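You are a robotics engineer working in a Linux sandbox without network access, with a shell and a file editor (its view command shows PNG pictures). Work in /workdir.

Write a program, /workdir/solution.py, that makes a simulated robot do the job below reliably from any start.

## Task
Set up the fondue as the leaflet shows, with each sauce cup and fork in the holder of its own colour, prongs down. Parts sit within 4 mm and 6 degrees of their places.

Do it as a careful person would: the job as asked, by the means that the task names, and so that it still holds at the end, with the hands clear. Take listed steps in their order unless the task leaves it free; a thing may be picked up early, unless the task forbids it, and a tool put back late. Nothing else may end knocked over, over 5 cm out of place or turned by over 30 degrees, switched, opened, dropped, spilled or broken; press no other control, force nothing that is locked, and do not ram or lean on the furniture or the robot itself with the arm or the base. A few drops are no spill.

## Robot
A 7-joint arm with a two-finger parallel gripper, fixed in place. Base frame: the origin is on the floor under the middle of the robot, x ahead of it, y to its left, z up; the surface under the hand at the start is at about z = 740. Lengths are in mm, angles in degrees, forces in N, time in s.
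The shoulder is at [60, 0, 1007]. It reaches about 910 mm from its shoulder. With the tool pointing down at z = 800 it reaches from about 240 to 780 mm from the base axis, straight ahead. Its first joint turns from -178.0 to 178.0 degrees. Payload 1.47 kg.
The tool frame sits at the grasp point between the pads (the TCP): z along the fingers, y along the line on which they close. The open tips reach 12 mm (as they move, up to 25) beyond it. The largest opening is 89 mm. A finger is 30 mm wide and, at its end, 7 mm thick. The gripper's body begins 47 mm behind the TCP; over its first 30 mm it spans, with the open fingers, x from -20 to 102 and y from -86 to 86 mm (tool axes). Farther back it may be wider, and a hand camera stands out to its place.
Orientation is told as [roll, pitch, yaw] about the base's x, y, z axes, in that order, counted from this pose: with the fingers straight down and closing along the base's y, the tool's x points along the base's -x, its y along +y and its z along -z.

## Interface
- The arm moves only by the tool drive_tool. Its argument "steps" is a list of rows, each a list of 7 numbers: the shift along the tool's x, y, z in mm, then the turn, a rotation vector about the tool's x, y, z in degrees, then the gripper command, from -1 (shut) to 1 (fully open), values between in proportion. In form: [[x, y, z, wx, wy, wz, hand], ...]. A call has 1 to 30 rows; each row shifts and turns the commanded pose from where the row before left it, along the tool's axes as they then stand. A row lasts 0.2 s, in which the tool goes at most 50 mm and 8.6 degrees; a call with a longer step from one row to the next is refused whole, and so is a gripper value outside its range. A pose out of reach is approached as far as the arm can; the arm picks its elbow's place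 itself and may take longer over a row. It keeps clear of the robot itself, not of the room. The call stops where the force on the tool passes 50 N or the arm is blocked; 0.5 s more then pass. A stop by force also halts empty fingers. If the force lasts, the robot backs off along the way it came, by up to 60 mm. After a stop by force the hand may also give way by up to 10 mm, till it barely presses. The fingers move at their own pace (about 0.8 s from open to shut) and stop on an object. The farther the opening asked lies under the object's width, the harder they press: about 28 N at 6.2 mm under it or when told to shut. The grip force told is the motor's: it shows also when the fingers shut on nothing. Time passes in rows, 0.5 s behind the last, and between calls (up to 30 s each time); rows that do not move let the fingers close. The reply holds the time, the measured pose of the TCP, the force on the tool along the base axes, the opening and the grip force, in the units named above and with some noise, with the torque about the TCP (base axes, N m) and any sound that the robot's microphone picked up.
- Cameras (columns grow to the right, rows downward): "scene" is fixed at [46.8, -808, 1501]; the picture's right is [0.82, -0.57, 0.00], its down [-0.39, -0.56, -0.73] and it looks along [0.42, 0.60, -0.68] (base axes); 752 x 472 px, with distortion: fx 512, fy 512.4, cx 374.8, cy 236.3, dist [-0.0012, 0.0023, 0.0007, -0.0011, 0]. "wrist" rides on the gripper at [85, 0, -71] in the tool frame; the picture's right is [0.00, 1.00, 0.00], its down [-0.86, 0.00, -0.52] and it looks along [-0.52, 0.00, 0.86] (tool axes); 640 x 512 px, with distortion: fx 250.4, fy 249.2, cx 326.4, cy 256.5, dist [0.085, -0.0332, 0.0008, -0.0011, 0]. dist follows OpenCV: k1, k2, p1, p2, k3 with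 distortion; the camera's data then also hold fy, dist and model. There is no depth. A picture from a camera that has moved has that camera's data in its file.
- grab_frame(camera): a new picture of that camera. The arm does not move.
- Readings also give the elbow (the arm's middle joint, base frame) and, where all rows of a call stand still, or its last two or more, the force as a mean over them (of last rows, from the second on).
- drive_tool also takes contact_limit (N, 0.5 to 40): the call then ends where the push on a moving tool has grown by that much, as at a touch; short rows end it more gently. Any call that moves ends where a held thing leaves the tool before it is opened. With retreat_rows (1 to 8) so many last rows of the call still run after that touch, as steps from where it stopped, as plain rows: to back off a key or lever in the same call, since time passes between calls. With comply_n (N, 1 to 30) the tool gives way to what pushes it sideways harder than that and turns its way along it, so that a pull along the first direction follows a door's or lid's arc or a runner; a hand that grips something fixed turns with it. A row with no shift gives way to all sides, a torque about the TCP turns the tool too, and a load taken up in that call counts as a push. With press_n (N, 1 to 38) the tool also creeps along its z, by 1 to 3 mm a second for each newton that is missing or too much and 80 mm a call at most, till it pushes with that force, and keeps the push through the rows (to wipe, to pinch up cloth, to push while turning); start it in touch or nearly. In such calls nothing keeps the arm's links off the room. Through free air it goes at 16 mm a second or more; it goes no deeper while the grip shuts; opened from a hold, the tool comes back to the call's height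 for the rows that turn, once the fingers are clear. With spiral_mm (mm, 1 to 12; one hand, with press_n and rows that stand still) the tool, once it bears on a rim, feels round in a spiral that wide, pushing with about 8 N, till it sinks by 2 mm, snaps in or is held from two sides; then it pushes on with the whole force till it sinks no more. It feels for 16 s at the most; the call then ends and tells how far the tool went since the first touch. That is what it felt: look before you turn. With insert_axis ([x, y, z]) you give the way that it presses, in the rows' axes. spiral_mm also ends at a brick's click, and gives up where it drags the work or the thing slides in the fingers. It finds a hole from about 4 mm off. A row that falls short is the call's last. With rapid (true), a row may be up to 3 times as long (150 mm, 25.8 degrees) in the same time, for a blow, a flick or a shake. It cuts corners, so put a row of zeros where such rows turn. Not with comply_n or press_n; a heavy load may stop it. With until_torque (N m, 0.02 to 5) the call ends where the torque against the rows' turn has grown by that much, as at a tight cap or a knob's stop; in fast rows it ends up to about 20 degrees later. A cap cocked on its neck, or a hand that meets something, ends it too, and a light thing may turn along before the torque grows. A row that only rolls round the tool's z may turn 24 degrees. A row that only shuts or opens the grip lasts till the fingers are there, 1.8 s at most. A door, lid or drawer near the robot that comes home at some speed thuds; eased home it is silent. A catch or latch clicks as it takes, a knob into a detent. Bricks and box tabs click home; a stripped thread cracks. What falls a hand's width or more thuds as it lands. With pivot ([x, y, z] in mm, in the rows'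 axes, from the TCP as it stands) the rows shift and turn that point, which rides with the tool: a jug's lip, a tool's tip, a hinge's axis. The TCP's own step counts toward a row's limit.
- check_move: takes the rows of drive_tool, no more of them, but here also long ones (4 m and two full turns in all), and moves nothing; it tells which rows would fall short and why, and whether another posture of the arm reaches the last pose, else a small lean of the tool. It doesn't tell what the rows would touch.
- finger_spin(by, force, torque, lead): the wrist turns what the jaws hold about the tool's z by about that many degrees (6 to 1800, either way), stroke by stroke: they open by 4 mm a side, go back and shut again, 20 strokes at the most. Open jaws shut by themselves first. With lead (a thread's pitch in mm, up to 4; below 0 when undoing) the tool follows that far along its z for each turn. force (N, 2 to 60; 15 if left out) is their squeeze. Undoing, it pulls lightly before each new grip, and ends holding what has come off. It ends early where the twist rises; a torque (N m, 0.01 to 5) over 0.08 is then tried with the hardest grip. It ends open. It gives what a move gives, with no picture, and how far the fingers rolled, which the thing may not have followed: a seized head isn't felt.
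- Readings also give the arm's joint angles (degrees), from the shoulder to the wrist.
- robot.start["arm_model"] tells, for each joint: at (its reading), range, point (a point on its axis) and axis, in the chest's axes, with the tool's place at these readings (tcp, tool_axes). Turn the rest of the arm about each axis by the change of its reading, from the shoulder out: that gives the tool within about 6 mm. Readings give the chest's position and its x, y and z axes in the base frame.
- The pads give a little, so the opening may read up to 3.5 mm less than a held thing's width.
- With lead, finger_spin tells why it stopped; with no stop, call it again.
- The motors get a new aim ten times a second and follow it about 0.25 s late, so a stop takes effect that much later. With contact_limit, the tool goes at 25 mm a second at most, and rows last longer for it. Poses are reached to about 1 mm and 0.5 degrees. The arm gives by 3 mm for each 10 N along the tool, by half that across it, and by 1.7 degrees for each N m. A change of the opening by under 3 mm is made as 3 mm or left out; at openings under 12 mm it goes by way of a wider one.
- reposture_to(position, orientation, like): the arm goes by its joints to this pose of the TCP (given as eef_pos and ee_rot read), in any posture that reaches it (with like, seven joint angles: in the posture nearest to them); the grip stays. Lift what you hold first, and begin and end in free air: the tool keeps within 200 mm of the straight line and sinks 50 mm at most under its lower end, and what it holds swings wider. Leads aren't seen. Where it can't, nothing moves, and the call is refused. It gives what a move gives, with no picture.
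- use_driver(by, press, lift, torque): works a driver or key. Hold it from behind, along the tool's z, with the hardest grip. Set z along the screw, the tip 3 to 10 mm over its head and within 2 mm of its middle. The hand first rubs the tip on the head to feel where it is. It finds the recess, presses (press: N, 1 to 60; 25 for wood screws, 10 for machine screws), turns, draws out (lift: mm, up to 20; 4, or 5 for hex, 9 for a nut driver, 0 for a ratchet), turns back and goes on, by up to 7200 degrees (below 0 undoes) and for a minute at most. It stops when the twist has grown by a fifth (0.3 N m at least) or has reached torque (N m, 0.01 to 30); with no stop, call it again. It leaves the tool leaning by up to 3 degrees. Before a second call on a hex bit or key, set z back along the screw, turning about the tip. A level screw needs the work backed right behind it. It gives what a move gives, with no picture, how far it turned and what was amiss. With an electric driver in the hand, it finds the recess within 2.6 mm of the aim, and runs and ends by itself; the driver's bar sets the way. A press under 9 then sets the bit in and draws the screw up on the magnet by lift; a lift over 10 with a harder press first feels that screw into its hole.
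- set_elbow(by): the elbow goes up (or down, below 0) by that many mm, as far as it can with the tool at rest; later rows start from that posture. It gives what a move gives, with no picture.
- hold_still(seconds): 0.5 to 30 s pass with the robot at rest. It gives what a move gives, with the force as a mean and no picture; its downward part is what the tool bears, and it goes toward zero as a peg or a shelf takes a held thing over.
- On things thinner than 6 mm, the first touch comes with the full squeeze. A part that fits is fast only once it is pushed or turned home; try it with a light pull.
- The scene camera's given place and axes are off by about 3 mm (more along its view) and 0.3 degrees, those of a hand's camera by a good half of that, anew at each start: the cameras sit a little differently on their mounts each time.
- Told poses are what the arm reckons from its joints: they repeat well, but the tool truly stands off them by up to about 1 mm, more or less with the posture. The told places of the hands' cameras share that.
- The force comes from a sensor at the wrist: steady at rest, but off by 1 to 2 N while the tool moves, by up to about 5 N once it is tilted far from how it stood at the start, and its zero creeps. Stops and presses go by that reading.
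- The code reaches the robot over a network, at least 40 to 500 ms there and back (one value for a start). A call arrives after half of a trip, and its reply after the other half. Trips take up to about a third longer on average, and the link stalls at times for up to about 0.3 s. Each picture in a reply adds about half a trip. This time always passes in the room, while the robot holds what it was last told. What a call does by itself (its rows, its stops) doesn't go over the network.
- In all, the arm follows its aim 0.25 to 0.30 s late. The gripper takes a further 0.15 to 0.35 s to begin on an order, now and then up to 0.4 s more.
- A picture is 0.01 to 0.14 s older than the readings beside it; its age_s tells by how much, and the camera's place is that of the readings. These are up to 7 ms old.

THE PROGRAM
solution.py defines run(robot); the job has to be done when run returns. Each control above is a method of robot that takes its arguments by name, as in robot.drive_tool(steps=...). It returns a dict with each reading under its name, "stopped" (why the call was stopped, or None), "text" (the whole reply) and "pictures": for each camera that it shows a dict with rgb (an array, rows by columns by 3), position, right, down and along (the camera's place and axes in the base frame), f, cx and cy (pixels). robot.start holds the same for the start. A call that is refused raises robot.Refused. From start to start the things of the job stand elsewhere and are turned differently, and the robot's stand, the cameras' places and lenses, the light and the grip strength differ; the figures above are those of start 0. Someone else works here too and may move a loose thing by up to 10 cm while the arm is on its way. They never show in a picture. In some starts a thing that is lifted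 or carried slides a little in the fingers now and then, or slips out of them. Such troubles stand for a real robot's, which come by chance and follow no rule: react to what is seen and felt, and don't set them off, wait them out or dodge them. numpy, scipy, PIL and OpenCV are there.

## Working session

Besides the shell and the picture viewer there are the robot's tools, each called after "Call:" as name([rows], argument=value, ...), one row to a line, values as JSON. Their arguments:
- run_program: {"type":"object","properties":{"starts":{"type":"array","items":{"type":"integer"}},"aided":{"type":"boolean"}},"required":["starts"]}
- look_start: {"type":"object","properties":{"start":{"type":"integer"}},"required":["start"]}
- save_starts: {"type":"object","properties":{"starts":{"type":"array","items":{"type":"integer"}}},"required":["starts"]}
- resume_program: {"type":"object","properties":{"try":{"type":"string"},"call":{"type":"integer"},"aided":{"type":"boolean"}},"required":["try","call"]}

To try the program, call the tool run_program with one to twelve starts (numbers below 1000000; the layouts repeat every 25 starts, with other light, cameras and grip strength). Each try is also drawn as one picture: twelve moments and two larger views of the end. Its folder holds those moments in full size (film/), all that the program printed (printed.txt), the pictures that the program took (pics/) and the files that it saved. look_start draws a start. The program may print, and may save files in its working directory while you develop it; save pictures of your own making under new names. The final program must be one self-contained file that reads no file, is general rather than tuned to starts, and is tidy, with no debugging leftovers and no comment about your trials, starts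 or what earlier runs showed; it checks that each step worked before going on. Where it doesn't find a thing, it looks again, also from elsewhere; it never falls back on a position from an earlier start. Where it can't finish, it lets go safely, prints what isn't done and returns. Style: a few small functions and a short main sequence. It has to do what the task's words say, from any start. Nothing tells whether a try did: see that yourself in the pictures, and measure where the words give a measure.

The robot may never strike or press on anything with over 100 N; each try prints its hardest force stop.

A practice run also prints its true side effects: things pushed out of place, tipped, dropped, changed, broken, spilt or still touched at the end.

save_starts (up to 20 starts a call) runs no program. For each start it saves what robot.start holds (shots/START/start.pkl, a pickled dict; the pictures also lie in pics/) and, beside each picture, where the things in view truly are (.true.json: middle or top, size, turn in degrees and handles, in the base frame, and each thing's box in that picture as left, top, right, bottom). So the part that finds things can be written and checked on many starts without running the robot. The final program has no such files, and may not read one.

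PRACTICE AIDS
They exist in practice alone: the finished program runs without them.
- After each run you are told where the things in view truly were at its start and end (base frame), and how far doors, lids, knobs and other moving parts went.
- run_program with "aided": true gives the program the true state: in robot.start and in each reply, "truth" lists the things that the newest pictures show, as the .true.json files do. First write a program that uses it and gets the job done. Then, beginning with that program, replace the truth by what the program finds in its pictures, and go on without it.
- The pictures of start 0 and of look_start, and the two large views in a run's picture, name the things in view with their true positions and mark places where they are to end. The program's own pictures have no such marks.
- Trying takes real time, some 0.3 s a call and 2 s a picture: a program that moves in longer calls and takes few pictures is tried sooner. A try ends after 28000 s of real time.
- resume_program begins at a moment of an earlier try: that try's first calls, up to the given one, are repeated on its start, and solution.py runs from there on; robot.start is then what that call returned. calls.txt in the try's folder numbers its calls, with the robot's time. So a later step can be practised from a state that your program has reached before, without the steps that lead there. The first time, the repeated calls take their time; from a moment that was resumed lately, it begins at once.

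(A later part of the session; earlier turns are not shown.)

```bash
cd /workdir; ls; wc -l src/*.py; cat build.sh; cat src/a_base.py src/b_shapes.py
```

```text
__pycache__
body.py
body_survey.py
build.sh
cal.py
cal2.py
cal3.py
col.py
dev.py
exp_common.py
geo.py
kin.py
l.py
lib0.py
m0.npy
m1.py
m2.py
meas.py
mont.py
pics
runs
shots
solution.py
src
start0
t1.py
t2.py
t3.py
t4.py
t5.py
v
   78 src/a_base.py
  158 src/b_shapes.py
  101 src/c_arm.py
  230 src/d_vision.py
   34 src/dbg.py
  101 src/e_bench.py
  113 src/f_plan.py
  233 src/g_job.py
 1048 total
#!/bin/bash
# dev build: with debug; "final" strips it
cd /workdir
if [ "$1" = final ]; then cat src/[a-h]_*.py | grep -v '# DBG' > solution.py; else cat src/a_base.py src/dbg.py src/[b-h]_*.py > solution.py; fi
python3 -m py_compile solution.py && wc -l solution.py
"""Sets up the fondue as its leaflet shows. Lengths are in mm, angles in degrees, poses are 4x4."""
from dataclasses import dataclass
from itertools import product

import cv2
import numpy as np
from scipy.spatial.transform import Rotation

TABLE = 740.0


class Trouble(Exception):
    """A step did not go as planned."""


# ---------------------------------------------------------------- geometry

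def shift(x=0.0, y=0.0, z=0.0):
    pose = np.eye(4)
    pose[:3, 3] = x, y, z
    return pose


def turn(x=0.0, y=0.0, z=0.0):
    pose = np.eye(4)
    pose[:3, :3] = cv2.Rodrigues(np.radians([x, y, z], dtype=float))[0]
    return pose


def inv(pose):
    return np.linalg.inv(pose)


def put(pose, points):
    """Points given in a frame, as they lie when that frame has this pose (or each of several)."""
    moved = np.asarray(points, float) @ np.swapaxes(pose[..., :3, :3], -1, -2)
    return moved + (pose[:3, 3] if pose.ndim == 2 else pose[:, None, :3, 3])


def unit(vectors):
    return vectors / np.maximum(np.linalg.norm(vectors, axis=-1, keepdims=True), 1e-9)


def rotvec(pose):
    return Rotation.from_matrix(pose[:3, :3]).as_rotvec(degrees=True)


def polar(radius, angle):
    return radius * np.cos(np.radians(angle)), radius * np.sin(np.radians(angle))


def bearing(vector):
    return np.degrees(np.arctan2(vector[1], vector[0]))


def wrap(angle, period=360):
    return (angle + period / 2) % period - period / 2


def gap(a, b):
    return np.linalg.norm(a[:3, 3] - b[:3, 3])


def lean(pose):
    return np.degrees(np.arccos(np.clip(pose[2, 2], -1, 1)))


def circle(z, radius, at=(0, 0), count=24):
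    x, y = polar(radius, np.arange(count) * 360 / count)
    return np.c_[x + at[0], y + at[1], np.full(count, z)]


def lattice(xs, ys, zs):
    return np.stack(np.meshgrid(xs, ys, zs, indexing="ij"), -1).reshape(-1, 3).astype(float)


DOWN = turn(y=180)



# ---------------------------------------------------------------- what things look like

# hue and its tolerance, least and most saturation, least and most brightness (1 is the picture's median)
COLOURS = {"blue": (222, 30, 0.25, 2, 0.1, 9), "green": (120, 50, 0.2, 2, 0.1, 9), "red": (1, 10, 0.4, 2, 0.1, 9),
           "orange": (15, 9, 0.35, 2, 0.4, 9), "yellow": (41, 8, 0.6, 2, 0.2, 9), "steel": (0, 999, -1, 0.27, 0.25, 9),
           "iron": (0, 999, -1, 0.45, -1, 0.66), "white": (0, 999, -1, 0.24, 0.7, 9)}


class Shape:
    """Edges, colours and bulk of a thing in its own frame, whose z points up from the middle of its foot."""

    def __init__(self):
        self.edges, self.walls, self.bulk, self.coats = np.zeros((0, 12)), np.zeros((0, 6)), np.zeros((0, 3)), []

    def rims(self, z, *radii, at=(0, 0), up=1, out=0):
        """Adds circular edges between a face that looks up (1) or down (-1) and a wall that looks out (1) or in (-1)."""
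        for radius in radii:
            points = circle(z, radius, at, int(12 + radius / 2))
            outward = unit(points - [*at, z])
            faces = np.c_[np.tile([0, 0, up], (len(points), 1)), 0.4 * out * outward]
            self.edges = np.r_[self.edges, np.c_[points, np.cross([0, 0, 1], outward), faces]]
        return self

    def turned(self, *profile, at=(0, 0)):
        """Adds a round wall through the given (z, radius) pairs."""
        for (z0, r0), (z1, r1) in zip(profile, profile[1:]):
            count = int(np.hypot(z1 - z0, r1 - r0) / 6) + 2
            for z, radius in np.linspace((z0, r0), (z1, r1), count):
                self.solid(circle(z, radius, at, int(radius) + 2))
            for z, radius in np.linspace((z0, r0), (z1, r1), count + 2)[1:-1]:
                self.walls = np.r_[self.walls, [[*at, z, radius, (r1 - r0) / (z1 - z0), side] for side in (-1, 1)]]
        return self

    def border(self, *corners):
        for a, b in zip(np.array(corners), np.array(corners[1:])):
            points = np.linspace(a, b, int(np.sqrt(np.linalg.norm(b - a))) + 2)[1:-1]
            self.edges = np.r_[self.edges, np.c_[points, np.tile([*unit(b - a), 0, 0, 1, 0, 0, -1], (len(points), 1))]]
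        return self

    def solid(self, points):
        self.bulk = np.r_[self.bulk, points]
        return self

    def coat(self, colour, inside, outside):
        """Adds points that show the colour, and points around them that do not."""
        self.coats.append((colour, np.vstack(inside), np.vstack(outside)))
        return self

    def middle(self):
        return np.array([0, 0, self.bulk[:, 2].max() / 2])

    def outline(self, eye):
        """Points and directions of the edges and silhouettes that can be seen from the eye."""
        facing = (unit(eye - self.edges[:, None, :3]) * self.edges[:, 6:].reshape(-1, 2, 3)).sum(2)
        edges = self.edges[facing.max(1) > 0.06]
        x, y, z, radius, slope, side = self.walls.T
        cosine = (radius + slope * (eye[2] - z)) / np.hypot(eye[0] - x, eye[1] - y)
        angle = np.arctan2(eye[1] - y, eye[0] - x) + side * np.arccos(np.clip(cosine, -1, 1))
        c, s = np.cos(angle), np.sin(angle)
        walls = np.c_[x + radius * c, y + radius * s, z, slope * c, slope * s, np.ones(len(z))]
        return np.hsplit(np.r_[edges[:, :6], walls[abs(cosine) < 0.9]], 2)


SLAB_TOP = 18
SOCKETS = [polar(65, angle) for angle in (0, 120, 240)]
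HOLDERS = {"yellow": polar(111, -135), "blue": polar(111, 45), "red": polar(111, 135), "green": polar(111, -45)}
TUBES = {"blue": polar(126, 15), "yellow": polar(126, -100), "red": polar(126, 100), "green": polar(126, -15)}


def slab_shape():
    shape = Shape().rims(16, 144.6).rims(18.5, 30, 33.1).solid(circle(14, 143, count=120))
    for at in SOCKETS:
        shape.turned((18, 10), (39, 10), at=at).rims(39, 6.1, 10, at=at)
    for colour, at in HOLDERS.items():
        shape.solid(circle(21, 26, at)).rims(22.5, 23.3, 28, at=at)
        shape.coat(colour, [circle(22, 25.5, at, 8)], [circle(18, 14, at, 6)])
    for colour, at in TUBES.items():
        shape.turned((18, 8.3), (87, 8.3), at=at).rims(86.7, 4.8, 8.3, at=at)
        shape.coat(colour, [lattice([at[0]], [at[1]], range(25, 90, 15))], [circle(18, 24, at, 3)])
    return shape.coat("steel", [circle(18, 85, count=9)], [circle(0, 165, count=12)])


def burner_shape():
    shape = Shape().turned((1, 29), (17, 29)).rims(17.4, 29.1, out=1).rims(16.6, 22.8).rims(0.6, 28.9, up=-1, out=1)
    return shape.coat("steel", [circle(17, 26, count=12), circle(9, 12, count=6)], [circle(9, 41, count=12)])


def tin_shape():
    shape = Shape().turned((1, 21.9), (31, 21.9)).solid(circle(33, 16)).solid(circle(33, 8))
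    shape.rims(0.6, 21.7, up=-1, out=1).rims(30.9, 21.8, out=1).rims(32.9, 19.15)
    return shape.coat("blue", [circle(32, 15, count=9), circle(5, 17, count=9)], [circle(16, 36, count=12)])


def crown_shape():
    shape = Shape().turned((1, 27), (13, 27)).solid(circle(17, 22)).solid(circle(17, 14))
    shape.rims(0.7, 26.9, up=-1, out=1).rims(17, 10.7, 24.95)
    return shape.coat("yellow", [circle(17, 21, count=12)], [circle(9, 38, count=12), circle(17, 4, count=4)])


def cup_shape(colour):
    shape = Shape().turned((8, 25), (35, 27.7)).rims(35.6, 27.9, out=1).rims(35.6, 24.7).rims(4.7, 24, up=-1, out=1)
    shape.solid(circle(0, 22))
    return shape.coat(colour, [circle(33, 24, count=12), circle(8, 18, count=6)], [circle(18, 42, count=12)])


def leg_shape():
    shape = Shape().turned((0, 5.7), (91, 5.7)).turned((94, 3.7), (103, 3.7))
    shape.rims(105, 2.3, out=1).rims(0.4, 5.8, up=-1, out=1)
    return shape.coat("iron", [lattice([0], [0], range(20, 101, 10))], [lattice([-11, 11], [-11, 11], [30, 60, 90, 120])])


def ring_shape():
    shape = Shape().turned((1, 55.8), (15, 55.8)).solid(circle(15, 48, count=48))
    shape.rims(15.6, 47.1, 55.75).rims(1.4, 55.9, up=-1, out=1).rims(0.8, 47.2, up=-1, out=-1)
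    for at in SOCKETS:
        shape.turned((1, 11.5), (15, 11.5), at=at).rims(15, 5.1, 11.5, at=at)
    between_eyes = put(turn(z=60), circle(8, 71, count=3))
    shape.coat("iron", [circle(8, 51.5, count=18)], [circle(8, 33, count=9), put(turn(z=20), between_eyes), between_eyes])
    return shape.coat("iron", [circle(12, 71, count=3)], [between_eyes])


def pot_shape():
    shape = Shape().turned((12, 60), (73, 61)).solid(circle(0, 46, count=48))
    shape.rims(74, 61.9, out=1).rims(74, 57.7).rims(11, 60, up=-1, out=1)
    for side in (-1, 1):
        shape.border((64 * side, -15.3, 63), (85.5 * side, -15.3, 63), (85.5 * side, 15.3, 63), (64 * side, 15.3, 63))
        shape.solid(lattice(np.arange(66, 87, 6.5) * side, range(-15, 16, 6), [54, 63]))
    shape.coat("orange", [circle(72, 60, count=18)], [circle(74, 45, count=9), circle(40, 100, count=9)])
    return shape.coat("orange", [lattice([-80, -68, 68, 80], [-10, 10], [63])], [lattice([-80, 80], [-24, 24], [63])])


def guard_shape():
    shape = Shape().turned((6.7, 64), (20, 27.5), (31, 27.5)).solid(circle(0, 55, count=48))
    shape.rims(6.7, 64.05, out=1).rims(31.1, 24.95)
    return shape.coat("steel", [circle(9, 57, count=12), circle(17, 38, count=6)], [circle(5, 76, count=12)])


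def fork_shape(colour):
    shape = Shape().turned((35, 1.8), (133, 1.8)).turned((138, 5.9), (215, 5.9)).solid(lattice([0], [0], range(0, 221, 5)))
    shape.rims(220, 4.4, out=1).rims(135, 4, up=-1, out=1)
    return shape.coat(colour, [lattice([0], [0], range(139, 218, 6))],
                      [lattice([0], [-14, 0, 14], [126, 229]), lattice([0], [-14, 14], [150, 177, 204])])


def leaflet_shape():
    tilted = shift(z=4) @ turn(y=-60)
    shape = Shape().border(*put(tilted, [(300, -210, 0), (0, -210, 0), (0, 210, 0), (300, 210, 0), (300, -210, 0)]))
    shape.solid(put(tilted, lattice(range(0, 301, 10), range(-210, 211, 10), [0])))
    inside = [lattice([6], range(-180, 181, 40), [0]), lattice(range(10, 200, 40), [-203, 203], [0])]
    outside = [lattice([-14], range(-180, 181, 40), [0]), lattice(range(0, 30, 10), [-225, 225], [0])]
    return shape.coat("white", [put(tilted, np.vstack(inside))], [put(tilted, np.vstack(outside))])


def bowl_shape():
    shape = Shape().turned((0, 25), (34, 37.5)).rims(34, 37.5).solid(lattice(*[range(-18, 19, 6)] * 2, [50]))
    return shape.coat("white", [circle(30, 11, count=9)], [circle(34, 35, count=9), circle(10, 60, count=9)])
```

```bash
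cd /workdir; cat src/c_arm.py src/d_vision.py
```

```text
# ---------------------------------------------------------------- the arm

class Chain:
    """Kinematics of the arm, with the elbow kept up."""

    def __init__(self, start):
        model, chest = start["arm_model"], np.array(start["chest position"])
        self.zero, self.limits = np.array(model["at"]), np.array(model["range"])
        self.points, self.axes = np.array(model["point"]) + chest, unit(np.array(model["axis"]))
        self.tool = shift(*(chest + model["tcp"]))
        self.tool[:3, :3] = Rotation.from_matrix(np.array(model["tool_axes"]).T).as_matrix()

    def forward(self, joints):
        """The tool's pose, and a point and the direction of each joint's axis."""
        turns = Rotation.from_rotvec(self.axes * (joints - self.zero)[:, None], degrees=True).as_matrix()
        pose, points, axes = np.eye(4), np.zeros((7, 3)), np.zeros((7, 3))
        for i, (matrix, point) in enumerate(zip(turns, self.points)):
            points[i], axes[i] = put(pose, point), pose[:3, :3] @ self.axes[i]
            pose[:3, 3] += pose[:3, :3] @ (point - matrix @ point)
            pose[:3, :3] = pose[:3, :3] @ matrix
        return pose @ self.tool, points, axes

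    def solve(self, goal, joints, upright=0.0):
        """Joint angles near the given ones that reach the goal well inside their ranges, or None."""
        low, high = self.limits.T + np.array([[8, 8, 8, 33, 8, 8, 15], [-8, -8, -8, -6, -8, -8, -15]])
        for step in range(30):
            pose, points, axes = self.forward(joints)
            error = np.r_[goal[:3, 3] - pose[:3, 3], 300 * np.radians(rotvec(goal @ inv(pose)))]
            if np.linalg.norm(error) < 1 and (abs(upright * joints[2]) < 2 or step > 20):
                return joints
            jacobian = np.r_[np.cross(axes, pose[:3, 3] - points).T, 300 * axes.T]
            inverse = jacobian.T @ np.linalg.inv(jacobian @ jacobian.T + 25 * np.eye(6))
            pull = np.radians([0, 0, -upright * joints[2] * (step < 20), 0, 0, 0, 0])
            change = np.degrees(inverse @ (error - jacobian @ pull) + pull)
            joints = np.clip(joints + change * 25 / max(25, abs(change).max()), low, high)
        return None

    def posture(self, goal):
        azimuth = bearing(goal[:3, 3] - self.points[0])
        roll = wrap(azimuth - bearing(goal[:3, 1]) - 90)
        return self.solve(goal, np.array([azimuth, 15, 0, 100, 0, 65, roll]), 0.7)


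def between(a, b, step=40.0, angle=7.5):
    """Poses on the straight way from a to b."""
    spin = rotvec(b @ inv(a))
    count = int(max(1, np.ceil(gap(a, b) / step), np.ceil(np.linalg.norm(spin) / angle)))
    poses = []
    for part in np.arange(1, count + 1) / count:
        poses.append(turn(*(spin * part)) @ a)
        poses[-1][:3, 3] = a[:3, 3] + part * (b[:3, 3] - a[:3, 3])
    return poses


class Arm:
    """Drives the tool through poses in the base frame and keeps the latest readings."""

    def __init__(self, robot):
        self.robot, self.chain, self.grip = robot, Chain(robot.start), 1.0
        self.read(robot.start)
        self.aim = self.pose

    def read(self, reply):
        self.pose = shift(*reply["eef_pos"])
        self.pose[:3, :3] = Rotation.from_euler("xyz", reply["ee_rot"], degrees=True).as_matrix() @ DOWN[:3, :3]
        self.joints, self.opening = np.array(reply["joint angles"]), reply["opening"]
        self.stopped = reply["stopped"]
        log("   read", reply["time_s"], self.pose[:3, 3], reply["ft_force"], self.opening, self.joints.round(), (self.stopped or "")[:70], SOUND(reply))  # DBG

    def follow(self, poses, **options):
        """Runs through the poses, one row each; tells whether the tool got to the last one."""
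        for first in range(0, len(poses), 30):
            rows, start = [], self.aim
            for pose in poses[first:first + 30]:
                step, self.aim = inv(self.aim) @ pose, pose
                rows.append([*map(float, step[:3, 3]), *map(float, rotvec(step)), self.grip])
            self.read(self.robot.drive_tool(steps=rows, **options))
            if self.stopped or gap(self.aim, self.pose) > 6:
                self.aim = min(between(start, self.aim, 0.3), key=lambda pose: gap(pose, self.pose))
                self.aim = self.aim if gap(self.aim, self.pose) < 2 else self.pose
                return False
        return True

    def slide(self, goal, step=30.0, **options):
        return self.follow(between(self.aim, goal, step), **options)

    def lift(self, height):
        return height == 0 or self.slide(shift(z=height) @ self.aim, 12.0 if height < 60 else 20.0)

    def swing(self, goal, joints):
        """Goes by the joints to the goal, in the given posture; tells whether the tool got there."""
        angles = Rotation.from_matrix(goal[:3, :3] @ DOWN[:3, :3]).as_euler("xyz", degrees=True)
        self.read(self.robot.reposture_to(position=goal[:3, 3].tolist(), orientation=angles.tolist(), like=joints.tolist()))
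        arrived = not self.stopped and gap(goal, self.pose) < 3
        self.aim = goal if arrived else self.pose
        return arrived

    def set_opening(self, width):
        self.grip = float(np.clip(width / 44.5 - 1, -1, 1))
        self.follow([self.aim])


# ---------------------------------------------------------------- seeing

FLAT = np.array([20, 20, 0, 0, 0, 10])
RANDOM = np.random.default_rng(0)


def hand_boxes(opening):
    """Middles and half sizes of boxes around the hand, in the tool frame and mirrored in y."""
    side, tip = opening / 2, finger_reach(opening)
    spans = np.array([[-15, 15, side, side + 8, tip - 22, tip], [-15, 15, side, side + 18, tip - 55, tip - 22],
                      [-16, 16, side, side + 42, tip - 100, tip - 55], [-22, 25, 0, 52, -85, -47],
                      [-40, 40, 0, 52, -150, -77], [20, 102, 0, 16, -102, -62], [-55, 0, 0, 22, -130, -85]])
    return spans.reshape(-1, 3, 2)


def finger_reach(opening):
    return np.sqrt(55 ** 2 - (opening / 2 - 9) ** 2) - 30


def camera_pose(picture):
    pose = shift(*picture["position"])
    pose[:3, :3] = Rotation.from_matrix(np.c_[picture["right"], picture["down"], picture["along"]]).as_matrix()
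    return pose


class Optics:
    """What is known of the wrist camera: its told place on the hand, the error of that, and its colour cast."""

    def __init__(self, start, tool):
        self.place = inv(tool) @ camera_pose(start["pictures"]["wrist"])
        self.error, self.balance = np.eye(4), np.ones(3)


class View:
    """One picture of the wrist camera."""

    def __init__(self, picture, optics, opening):
        self.lens, self.optics, self.told = picture, optics, camera_pose(picture)
        self.tool = self.told @ inv(optics.place)
        self.image = cv2.GaussianBlur(np.asarray(picture["rgb"], np.float32), (0, 0), 0.6)
        self.hand = np.full(self.image.shape[:2], 5000, np.float32)
        for box in hand_boxes(opening)[:4]:
            for side in (-1, 1):
                pixels = self.pixels(put(self.tool, lattice(*box) * [1, side, 1]))[0]
                cv2.fillConvexPoly(self.hand, cv2.convexHull(pixels.astype(np.int32)), 0)
        self.hand[:4] = self.hand[-4:] = self.hand[:, :4] = self.hand[:, -4:] = 0
        self.free, self.maps = self.hand, {}

    def pose(self):
        return self.told @ self.optics.error

    def pixels(self, points):
        """Where the points lie in the picture, and how far ahead of the camera."""
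        x, y, depth = np.moveaxis(put(inv(self.pose()), points), -1, 0)
        x, y = x / np.maximum(depth, 1), y / np.maximum(depth, 1)
        square = np.minimum(x * x + y * y, 3)
        k1, k2, p1, p2, k3 = self.lens["dist"]
        gain = 1 + square * (k1 + square * (k2 + square * k3)) + 2 * (p1 * y + p2 * x).clip(-0.1, 0.1)
        return np.stack([self.lens["f"] * (x * gain + p2 * square) + self.lens["cx"],
                         self.lens["fy"] * (y * gain + p1 * square) + self.lens["cy"]], -1), depth

    def hide(self, points, slack=8):
        """Takes what lies more than the slack behind these points as unseen."""
        pixels, depth = self.pixels(points)
        self.free = np.full_like(self.hand, 5000)
        shown = np.flatnonzero((depth > 20) & (abs(pixels - [320, 256]).max(1) < 350))
        for i in shown[np.argsort(-depth[shown])]:
            size = int(4.2 * self.lens["f"] / depth[i]) + 1
            cv2.circle(self.free, pixels[i].astype(int).tolist(), size, float(depth[i] + slack), -1)
        self.free = np.minimum(self.free, self.hand)

    def spots(self, points):
        """The points' pixel rows and columns, and which of them can be seen."""
        pixels, depth = self.pixels(points)
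        column, row = np.moveaxis(np.clip(pixels + 0.5, 0, np.array(self.free.shape[::-1]) - 1).astype(int), -1, 0)
        return (row, column), (depth > 20) & (depth < self.free[row, column])

    def colour(self, name):
        """How well each pixel fits a colour, from 0 to 1."""
        if name not in self.maps:
            balanced = (self.image * self.optics.balance).astype(np.float32)
            hue, saturation, value = cv2.split(cv2.cvtColor(balanced, cv2.COLOR_RGB2HSV))
            value /= np.median(value[self.hand > 0])
            middle, tolerance, pale, vivid, dark, bright = COLOURS[name]
            margin = np.minimum.reduce([(tolerance - abs(wrap(hue - middle))) / 5, (saturation - pale) / 0.1,
                                        (vivid - saturation) / 0.1, (value - dark) / 0.15, (bright - value) / 0.15])
            self.maps[name] = cv2.GaussianBlur(np.clip(margin + 0.5, 0, 1), (0, 0), 1)
        return self.maps[name]

    def contour(self, shape, pose):
        """The shape's visible edge points, their pixels and the edge's normal there."""
        points, along = shape.outline((inv(pose) @ self.pose())[:3, 3])
        seen = self.spots(put(pose, points))[1]
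        points, along = points[seen], along[seen]
        start = self.pixels(put(pose, points))[0]
        return points, start, unit(self.pixels(put(pose, points + 0.1 * along))[0] - start)[:, ::-1] * [-1, 1]

    def alignment(self, shape, pose, trials):
        """How well the picture's edges run along the shape's at each of the trial poses near the given one."""
        if "edges" not in self.maps:
            slope = ((cv2.Sobel(self.image, -1, 1, 0) + 1j * cv2.Sobel(self.image, -1, 0, 1)) ** 2).sum(2)
            slope /= abs(slope) + 1200
            self.maps["edges"] = cv2.GaussianBlur(slope.real, (0, 0), 1.5) + 1j * cv2.GaussianBlur(slope.imag, (0, 0), 1.5)
        points, _, normal = self.contour(shape, pose)
        spots, seen = self.spots(put(trials, points))
        return ((self.maps["edges"][spots] * (normal @ [1, -1j]) ** 2).real * seen).sum(-1) / (len(points) + 5)

    def match(self, shape, pose, reach):
        """For the shape's visible edge points: the nearest edge within reach pixels, its normal and its strength."""
        points, start, normal = self.contour(shape, pose)
        if not len(points):
            return points, start, normal, np.zeros(0)
        steps = np.arange(-reach - 1, reach + 1.1, 0.25)
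        across = (start[:, None] + steps[:, None] * normal[:, None]).astype(np.float32)
        profile = cv2.remap(self.image, across[..., 0], across[..., 1], cv2.INTER_CUBIC, borderMode=cv2.BORDER_REPLICATE)
        change = np.linalg.norm(profile[:, 4:] - profile[:, :-4], axis=2)
        before, here, after, steps = change[:, :-2], change[:, 1:-1], change[:, 2:], steps[3:-3]
        peaks = here * (here >= before) * (here > after)
        best = np.arange(len(points)), (peaks * np.exp(-1.4 * (steps / reach) ** 2)).argmax(1)
        offset = steps[best[1]] + ((before - after) / np.minimum(before - 2 * here + after, -1e-3) / 8)[best].clip(-0.2, 0.2)
        return points, start + offset[:, None] * normal, normal, peaks[best] ** 2 / (peaks[best] ** 2 + 36)


def coverage(views, colour, points):
    """The share of the colour at the points (last but one axis), over the views that show them; a half if none does."""
    total = count = 0
    for view in views:
        spots, seen = view.spots(points)
        total, count = total + (view.colour(colour)[spots] * seen).mean(-1), count + seen.mean(-1)
    return (total + 0.2) / (count + 0.4)


def likeness(shape, views, poses, stride=1):
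    """How well the shape's colours fit the views at each of the poses, up to 1."""
    return sum(coverage(views, colour, put(poses, inside[::stride])) - coverage(views, colour, put(poses, outside[::stride]))
               for colour, inside, outside in shape.coats) / len(shape.coats)


def fit(shape, views, pose, spread, frame=None, reaches=(6, 4, 2, 2)):
    """Draws the pose onto the edges in the views; also gives the share of edges that agree.

    spread tells how far it may shift along and turn about the frame's axes. Six more values free the camera's mount.
    """
    frame = shift(*put(pose, shape.middle())) if frame is None else frame
    optics, error, spread = views[0].optics, views[0].optics.error, np.r_[spread, np.zeros(12 - len(spread))]

    def moved(state):
        change = state * spread
        optics.error = error @ shift(*change[6:9]) @ turn(*change[9:])
        return frame @ shift(*change[:3]) @ turn(*change[3:6]) @ inv(frame) @ pose

    def misfit(state):
        trial = moved(state)
        return np.concatenate([((view.pixels(put(trial, points))[0] - edge) * normal).sum(1)
                               for view, (points, edge, normal, _) in zip(views, matches)])

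    state = np.zeros(12)
    for reach in reaches:
        matches = [view.match(shape, moved(state), reach) for view in views]
        strength = np.concatenate([match[3] for match in matches])
        residual = misfit(state)
        slopes = np.array([100 * (misfit(state + step / 100) - residual) if step @ spread else 0 * residual
                           for step in np.eye(12)])
        for _ in range(4):
            weighted = slopes * strength / (1 + (residual / (0.25 * reach)) ** 2)
            step = -np.linalg.solve(weighted @ slopes.T + np.eye(12), weighted @ residual + state)
            state, residual = state + step, residual + step @ slopes
    return moved(state), (strength * np.exp(-residual ** 2)).sum() / (len(strength) + 5)


def motions(states):
    """Poses from rows of shifts and rotation vectors."""
    poses = np.tile(np.eye(4), (len(states), 1, 1))
    poses[:, :3, :3], poses[:, :3, 3] = Rotation.from_rotvec(states[:, 3:], degrees=True).as_matrix(), states[:, :3]
    return poses


def climb(rate, states, step):
    """Breeds the states towards a high rating with ever smaller random steps, keeping unlike ones; the best come first."""
    scores = rate(states)
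    for size in np.geomspace(1, 0.06, 12):
        order = np.argsort(-scores)
        niches = np.unique(states[order] // np.maximum(2 * step, 0.1), axis=0, return_index=True)[1]
        best = order[np.sort(niches)[:int(24 + 250 * size ** 2)]]
        trials = np.repeat(states[best], 6, axis=0)
        trials += RANDOM.normal(0, size, trials.shape) * step
        states, scores = np.r_[states[best], trials], np.r_[scores[best], rate(trials)]
    return states[np.argsort(-scores)]


def settle(shape, views, pose, spread, frame=None):
    """The best pose within the spread of a guess, and its score."""
    frame = shift(*put(pose, shape.middle())) if frame is None else frame

    def poses(states):
        return frame @ motions(states * spread) @ inv(frame) @ pose

    def rate(states):
        edges = np.mean([view.alignment(shape, pose, poses(states)) for view in views], 0)
        return edges + 0.3 * likeness(shape, views, poses(states)) - 0.01 * (states ** 2).sum(1)

    best = poses(climb(rate, RANDOM.normal(0, 1, (1200, 6)) * RANDOM.uniform(0, 1.5, (1200, 1)), 0.5)[:1])[0]
    best, agreement = fit(shape, views, best, np.minimum(spread, 2), frame, (3, 2, 2))
    return best, agreement * likeness(shape, views, best)


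def search(shape, views, rest, middle, reach, taken):
    """The best pose of a shape that rests as given within reach of a point but not at a taken one, and its score."""
    pivot = shape.coats[0][1].mean(0)
    rest = shift(*-put(rest, pivot)[:2]) @ rest
    states = RANDOM.uniform(-1, 1, (int(reach ** 2 / 7), 6)) * [reach, reach, 0, 0, 0, 180] + [*middle[:2], 0, 0, 0, 0]
    states = states[(np.hypot(*(states[:, :2] - middle[:2]).T) < reach) & (abs(np.hypot(*states[:, :2].T) - 570) < 380)]
    states = states[np.argsort(-likeness(shape, views, motions(states) @ rest, 4))[:3000]]
    states = climb(lambda trials: likeness(shape, views, motions(trials) @ rest), states, np.array([10, 10, 0, 0, 0, 30]))
    poses = motions(np.stack([states, states + [0, 0, 0, 0, 0, 180]], 1).reshape(-1, 6)) @ rest
    found = []
    while len(found) < 6 and len(poses):
        pose, agreement = fit(shape, views, poses[0], FLAT)
        found.append((pose, agreement * likeness(shape, views, pose)))
        middles = put(poses, shape.middle()[None])[:, 0]
        poses = poses[np.linalg.norm(middles - middles[0], axis=1) > 8]

    def worth(candidate):
        return candidate[1] * all(np.linalg.norm(put(candidate[0], shape.middle()) - point) > 11 for point in taken)

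    best = max(found, key=worth)
    best = max(best, settle(shape, views, best[0], FLAT / 2), key=worth)
    return best[0], worth(best)
```

```bash
cd /workdir; cat src/e_bench.py src/f_plan.py
```

```text
# ---------------------------------------------------------------- the things on the table

@dataclass(eq=False)
class Thing:
    name: str
    shape: Shape
    seat: np.ndarray = None  # where it belongs, in the slab's frame
    width: float = 0  # between the fingers
    grips: list = ()  # tool poses in its own frame, the best first
    period: int = 15  # it is the same after a turn by this much
    rest: np.ndarray = None  # how it is laid out, if not upright on the table
    mount: np.ndarray = None  # bulk of what it is laid out in
    pose: np.ndarray = None
    seated: bool = False


def grips(width, low, pitches=(0, 20, 35, -20, 45, -35), sides=(0,), turns=(0,)):
    """Tool poses whose finger tips come down to the height low, about the axis or on a wall to its side."""
    poses = []
    for pitch, angle, side in product(pitches, turns, sides):
        slant = np.sin(np.radians(pitch))
        tips = turn(z=angle + 180 * (side < 0)) @ shift(-9 * (slant if side else np.sign(slant)), side, low + 15 * abs(slant))
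        poses.append(tips @ turn(y=pitch) @ shift(z=finger_reach(width)) @ DOWN)
    return poses


def fondue_parts():
    """The parts in the leaflet's order."""
    block = np.vstack([circle(16, radius) for radius in (20, 28, 35)])
    rack = np.r_[lattice([7], range(-24, 25, 6), [193, 199, 205]), lattice([4], range(-24, 25, 6), [50, 55, 60])]
    return [
        Thing("burner cup", burner_shape(), shift(z=18), 57.6, grips(58, 4)),
        Thing("fuel tin", tin_shape(), shift(z=22), 43.5, grips(44, 17)),
        Thing("burner crown", crown_shape(), shift(z=40.5), 53.6, grips(54, 3.5)),
        *(Thing(f"{colour} sauce cup", cup_shape(colour), shift(*at, 18), 55.2, grips(55, 16))
          for colour, at in HOLDERS.items()),
        *(Thing("iron leg", leg_shape(), shift(*at, 18), 12, grips(12, 64), rest=shift(z=6), mount=block)
          for at in SOCKETS),
        Thing("pot ring", ring_shape(), shift(z=109.7), 10.4, grips(10, 2.5, (0, 10, -10), (50, -50), (90, 70, 110)), 120),
        Thing("fondue pot", pot_shape(), shift(z=120) @ turn(z=90), 6.7,
              grips(7, 44, (0, 15, -15, 30), (58.5, -58.5), (0, 25, -25, 45, -45)), 180),
        Thing("splash guard", guard_shape(), shift(z=188), 55.2, grips(55, 20.5)),
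        *(Thing(f"{colour} fondue fork", fork_shape(colour), shift(*at, 18), 11.5, grips(12, 141, (75, 90, 60)),
                rest=shift(z=22) @ turn(y=-90), mount=rack) for colour, at in TUBES.items())]


class Ground:
    """Height map of the table and of what stands on it."""

    def __init__(self, points):
        self.heights = {0: np.full((1100, 1100), TABLE, np.float32)}
        np.maximum.at(self.heights[0], self.cells(points), points[:, 2])

    @staticmethod
    def cells(points):
        return tuple((points[:, :2].T / 2 + 550).astype(int).clip(0, 1099))

    def rise(self, points, margin):
        """How far the points have to go up to clear everything within the margin around them."""
        if margin not in self.heights:
            disc = cv2.getStructuringElement(cv2.MORPH_ELLIPSE, (margin + 1, margin + 1))
            self.heights[margin] = cv2.dilate(self.heights[0], disc)
        return (self.heights[margin][self.cells(points)] - points[:, 2]).max()


class Bench:
    """The robot, and what it knows of the table."""

    def __init__(self, robot):
        self.robot, self.arm = robot, Arm(robot)
        self.optics = Optics(robot.start, self.arm.pose)
        self.slab, self.parts = Thing("slab", slab_shape()), fondue_parts()
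        self.others = [Thing("leaflet", leaflet_shape()), Thing("bowl", bowl_shape())]
        self.fixed = np.vstack([circle(1050, radius, self.arm.chain.points[0], 90) for radius in range(10, 110, 10)])
        self.held = self.grip = None

    def known(self, without=None):
        things = [self.slab, *self.others, *self.parts]
        return [thing for thing in things if thing.pose is not None and thing is not without]

    def bulk(self, without=None):
        return np.vstack([np.zeros((0, 3)), *(put(thing.pose, thing.shape.bulk) for thing in self.known(without))])

    def ground(self, without=None):
        points = [self.fixed, self.bulk(without)]
        if self.slab.pose is not None:
            points += [put(self.slab.pose, circle(SLAB_TOP, radius, count=150)) for radius in range(0, 144, 6)]
        return Ground(np.vstack(points))

    def look(self):
        reply = self.robot.grab_frame(camera="wrist")
        TRUTH(reply)  # DBG
        return View(reply["pictures"]["wrist"], self.optics, self.arm.opening)

    def move_slab(self, pose):
        for part in self.parts:
            if part.seated:
                part.pose = pose @ inv(self.slab.pose) @ part.pose
        self.slab.pose = pose


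# ---------------------------------------------------------------- planning

CLEARANCE = 22
LIFTS = (0, 20, 40, 65, 95, 130, 170, 220, 280)
BALL = np.vstack([circle(-55 * np.cos(angle), 55 * np.sin(angle), count=12) for angle in (0.4, 0.9, 1.4)])


def hand_points(opening):
    half = np.vstack([lattice(*(np.linspace(a, b, int((b - a) / 9) + 2) for a, b in box)) for box in hand_boxes(opening)])
    return np.r_[half, half * [1, -1, 1]]


def body_points(chain, joints, hand):
    """The underside of the forearm and the wrist, and the given points of the hand, at these joint angles."""
    tool, pivots, _ = chain.forward(joints)
    spine = [pivots[3], pivots[5], *put(tool, [[0, 0, -247], [0, 0, -190]])]
    middles = np.vstack([np.linspace(a, b, count) for a, b, count in zip(spine, spine[1:], (14, 4, 3))])
    return np.r_[(middles[:, None] + BALL).reshape(-1, 3), put(tool, hand)]


def best_turn(bench, ground, part, pose, grip):
    """Of the poses that are alike for the part, the one with most room and ease for this grip, and its cost."""
    chain, hand, options = bench.arm.chain, hand_points(part.width + 22), []
    for angle in range(0, 360, part.period):
        turned = pose @ turn(z=angle)
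        tool = turned @ grip
        crowded = [ground.rise(put(tool, hand), margin) > 0 for margin in (4, 8, 14, 24)]
        if not crowded[0]:
            twist = abs(wrap(bearing(tool[:3, 1]) - bearing(tool[:3, 3]) + 90))
            options.append((np.dot(crowded, [0, 2, 1, 0.3]) + (twist / 150) ** 2 + (1 + tool[2, 2]) * 3, turned))
    for cost, turned in sorted(options, key=lambda option: option[0]):
        joints = chain.posture(turned @ grip)
        if joints is not None and ground.rise(body_points(chain, joints, hand[:0]), 14) < 0:
            for lift, penalty in ((130, 0), (70, 1)):
                if chain.solve(shift(z=lift) @ turned @ grip, joints) is not None:
                    return cost + penalty, turned
    return np.inf, None


def choose_grip(bench, part):
    """The grip that suits both the part as it stands and its seat."""
    ground, plans = bench.ground(without=part), []
    for rank, grip in enumerate(part.grips):
        penalty = 1.5 * rank / len(part.grips)
        if all(penalty < plan[0] for plan in plans):
            taking, turned = best_turn(bench, ground, part, part.pose, grip)
            if turned is not None:
                placing = best_turn(bench, ground, part, bench.slab.pose @ part.seat, grip)[0]
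                plans.append((penalty + taking + placing, turned, grip))
    cost, turned, grip = min(plans, key=lambda plan: plan[0], default=(np.inf, None, None))
    log("  plan", part.name, cost, [round(float(p[0]), 1) for p in plans])  # DBG
    if cost == np.inf:
        raise Trouble(f"there is no room to grip the {part.name}")
    part.pose = turned
    return grip


def outfit(bench):
    """Points of the hand and of what it holds, in the tool's frame."""
    hand = hand_points(bench.arm.opening)
    return hand if bench.held is None else np.r_[hand, put(inv(bench.grip), bench.held.shape.bulk)]


def above(bench, ground, tool):
    """The tool pose, raised till the hand and its load are clear of everything."""
    return shift(z=max(0, ground.rise(put(tool, outfit(bench)), 16) + CLEARANCE + 2)) @ tool


def route(bench, ground, goal):
    """The least lifts at both ends with which the arm swings freely to the goal, and its posture there; or None."""
    chain, hand, ends = bench.arm.chain, outfit(bench), []
    for pose, joints in ((bench.arm.aim, bench.arm.joints), (goal, chain.posture(goal))):
        raised = [(lift, chain.solve(shift(z=lift) @ pose, joints) if lift else joints) for lift in LIFTS if joints is not None]
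        ends.append([end for end in raised if end[1] is not None])
    for (up, first), (down, last) in sorted(product(*ends), key=lambda pair: pair[0][0] + pair[1][0]):
        way = np.linspace(first, last, int(abs(last - first) @ [0.5, 0.5, 0.3, 0.4, 0.2, 0.2, 0.1]) + 2)
        if all(ground.rise(body_points(chain, joints, hand), 16) < 4 - CLEARANCE for joints in way):
            return up, down, last
    return None


def swing(bench, ground, goal):
    """Takes the hand over everything to the goal; tells whether there was a free way."""
    arm, way = bench.arm, route(bench, ground, goal)
    log("  swing", goal[:3, 3], way and way[:2], way and way[2].round())  # DBG
    if way is None:
        return False
    up, down, joints = way
    if not (arm.lift(up) and arm.swing(shift(z=down) @ goal, joints) and arm.lift(-down)):
        raise Trouble("the arm was stopped on its way")
    return True


def rise_clear(bench, ground):
    if not bench.arm.lift(above(bench, ground, bench.arm.aim)[2, 3] - bench.arm.aim[2, 3]):
        raise Trouble("the arm was stopped as it rose")


def travel(bench, tool):
    """Takes the hand to just above the tool pose, if need be by way of drawn-back poses or high ones near the robot."""
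    ground = bench.ground(without=bench.held)
    rise_clear(bench, ground)
    ends = [bench.arm.aim, above(bench, ground, tool)]
    drawn = [above(bench, ground, end @ shift(z=-130)) for end in ends]
    high = [turn(z=bearing(end[:3, 3])) @ shift(430, 0, 1200) @ turn(z=180) @ DOWN for end in ends]
    stops = [ends[1], drawn[1], high[1], high[0], drawn[0]]
    while stops:
        reached = next((index for index, stop in enumerate(stops) if swing(bench, ground, stop)), None)
        if reached is None:
            raise Trouble("there is no free way for the arm")
        stops = stops[:reached]
```

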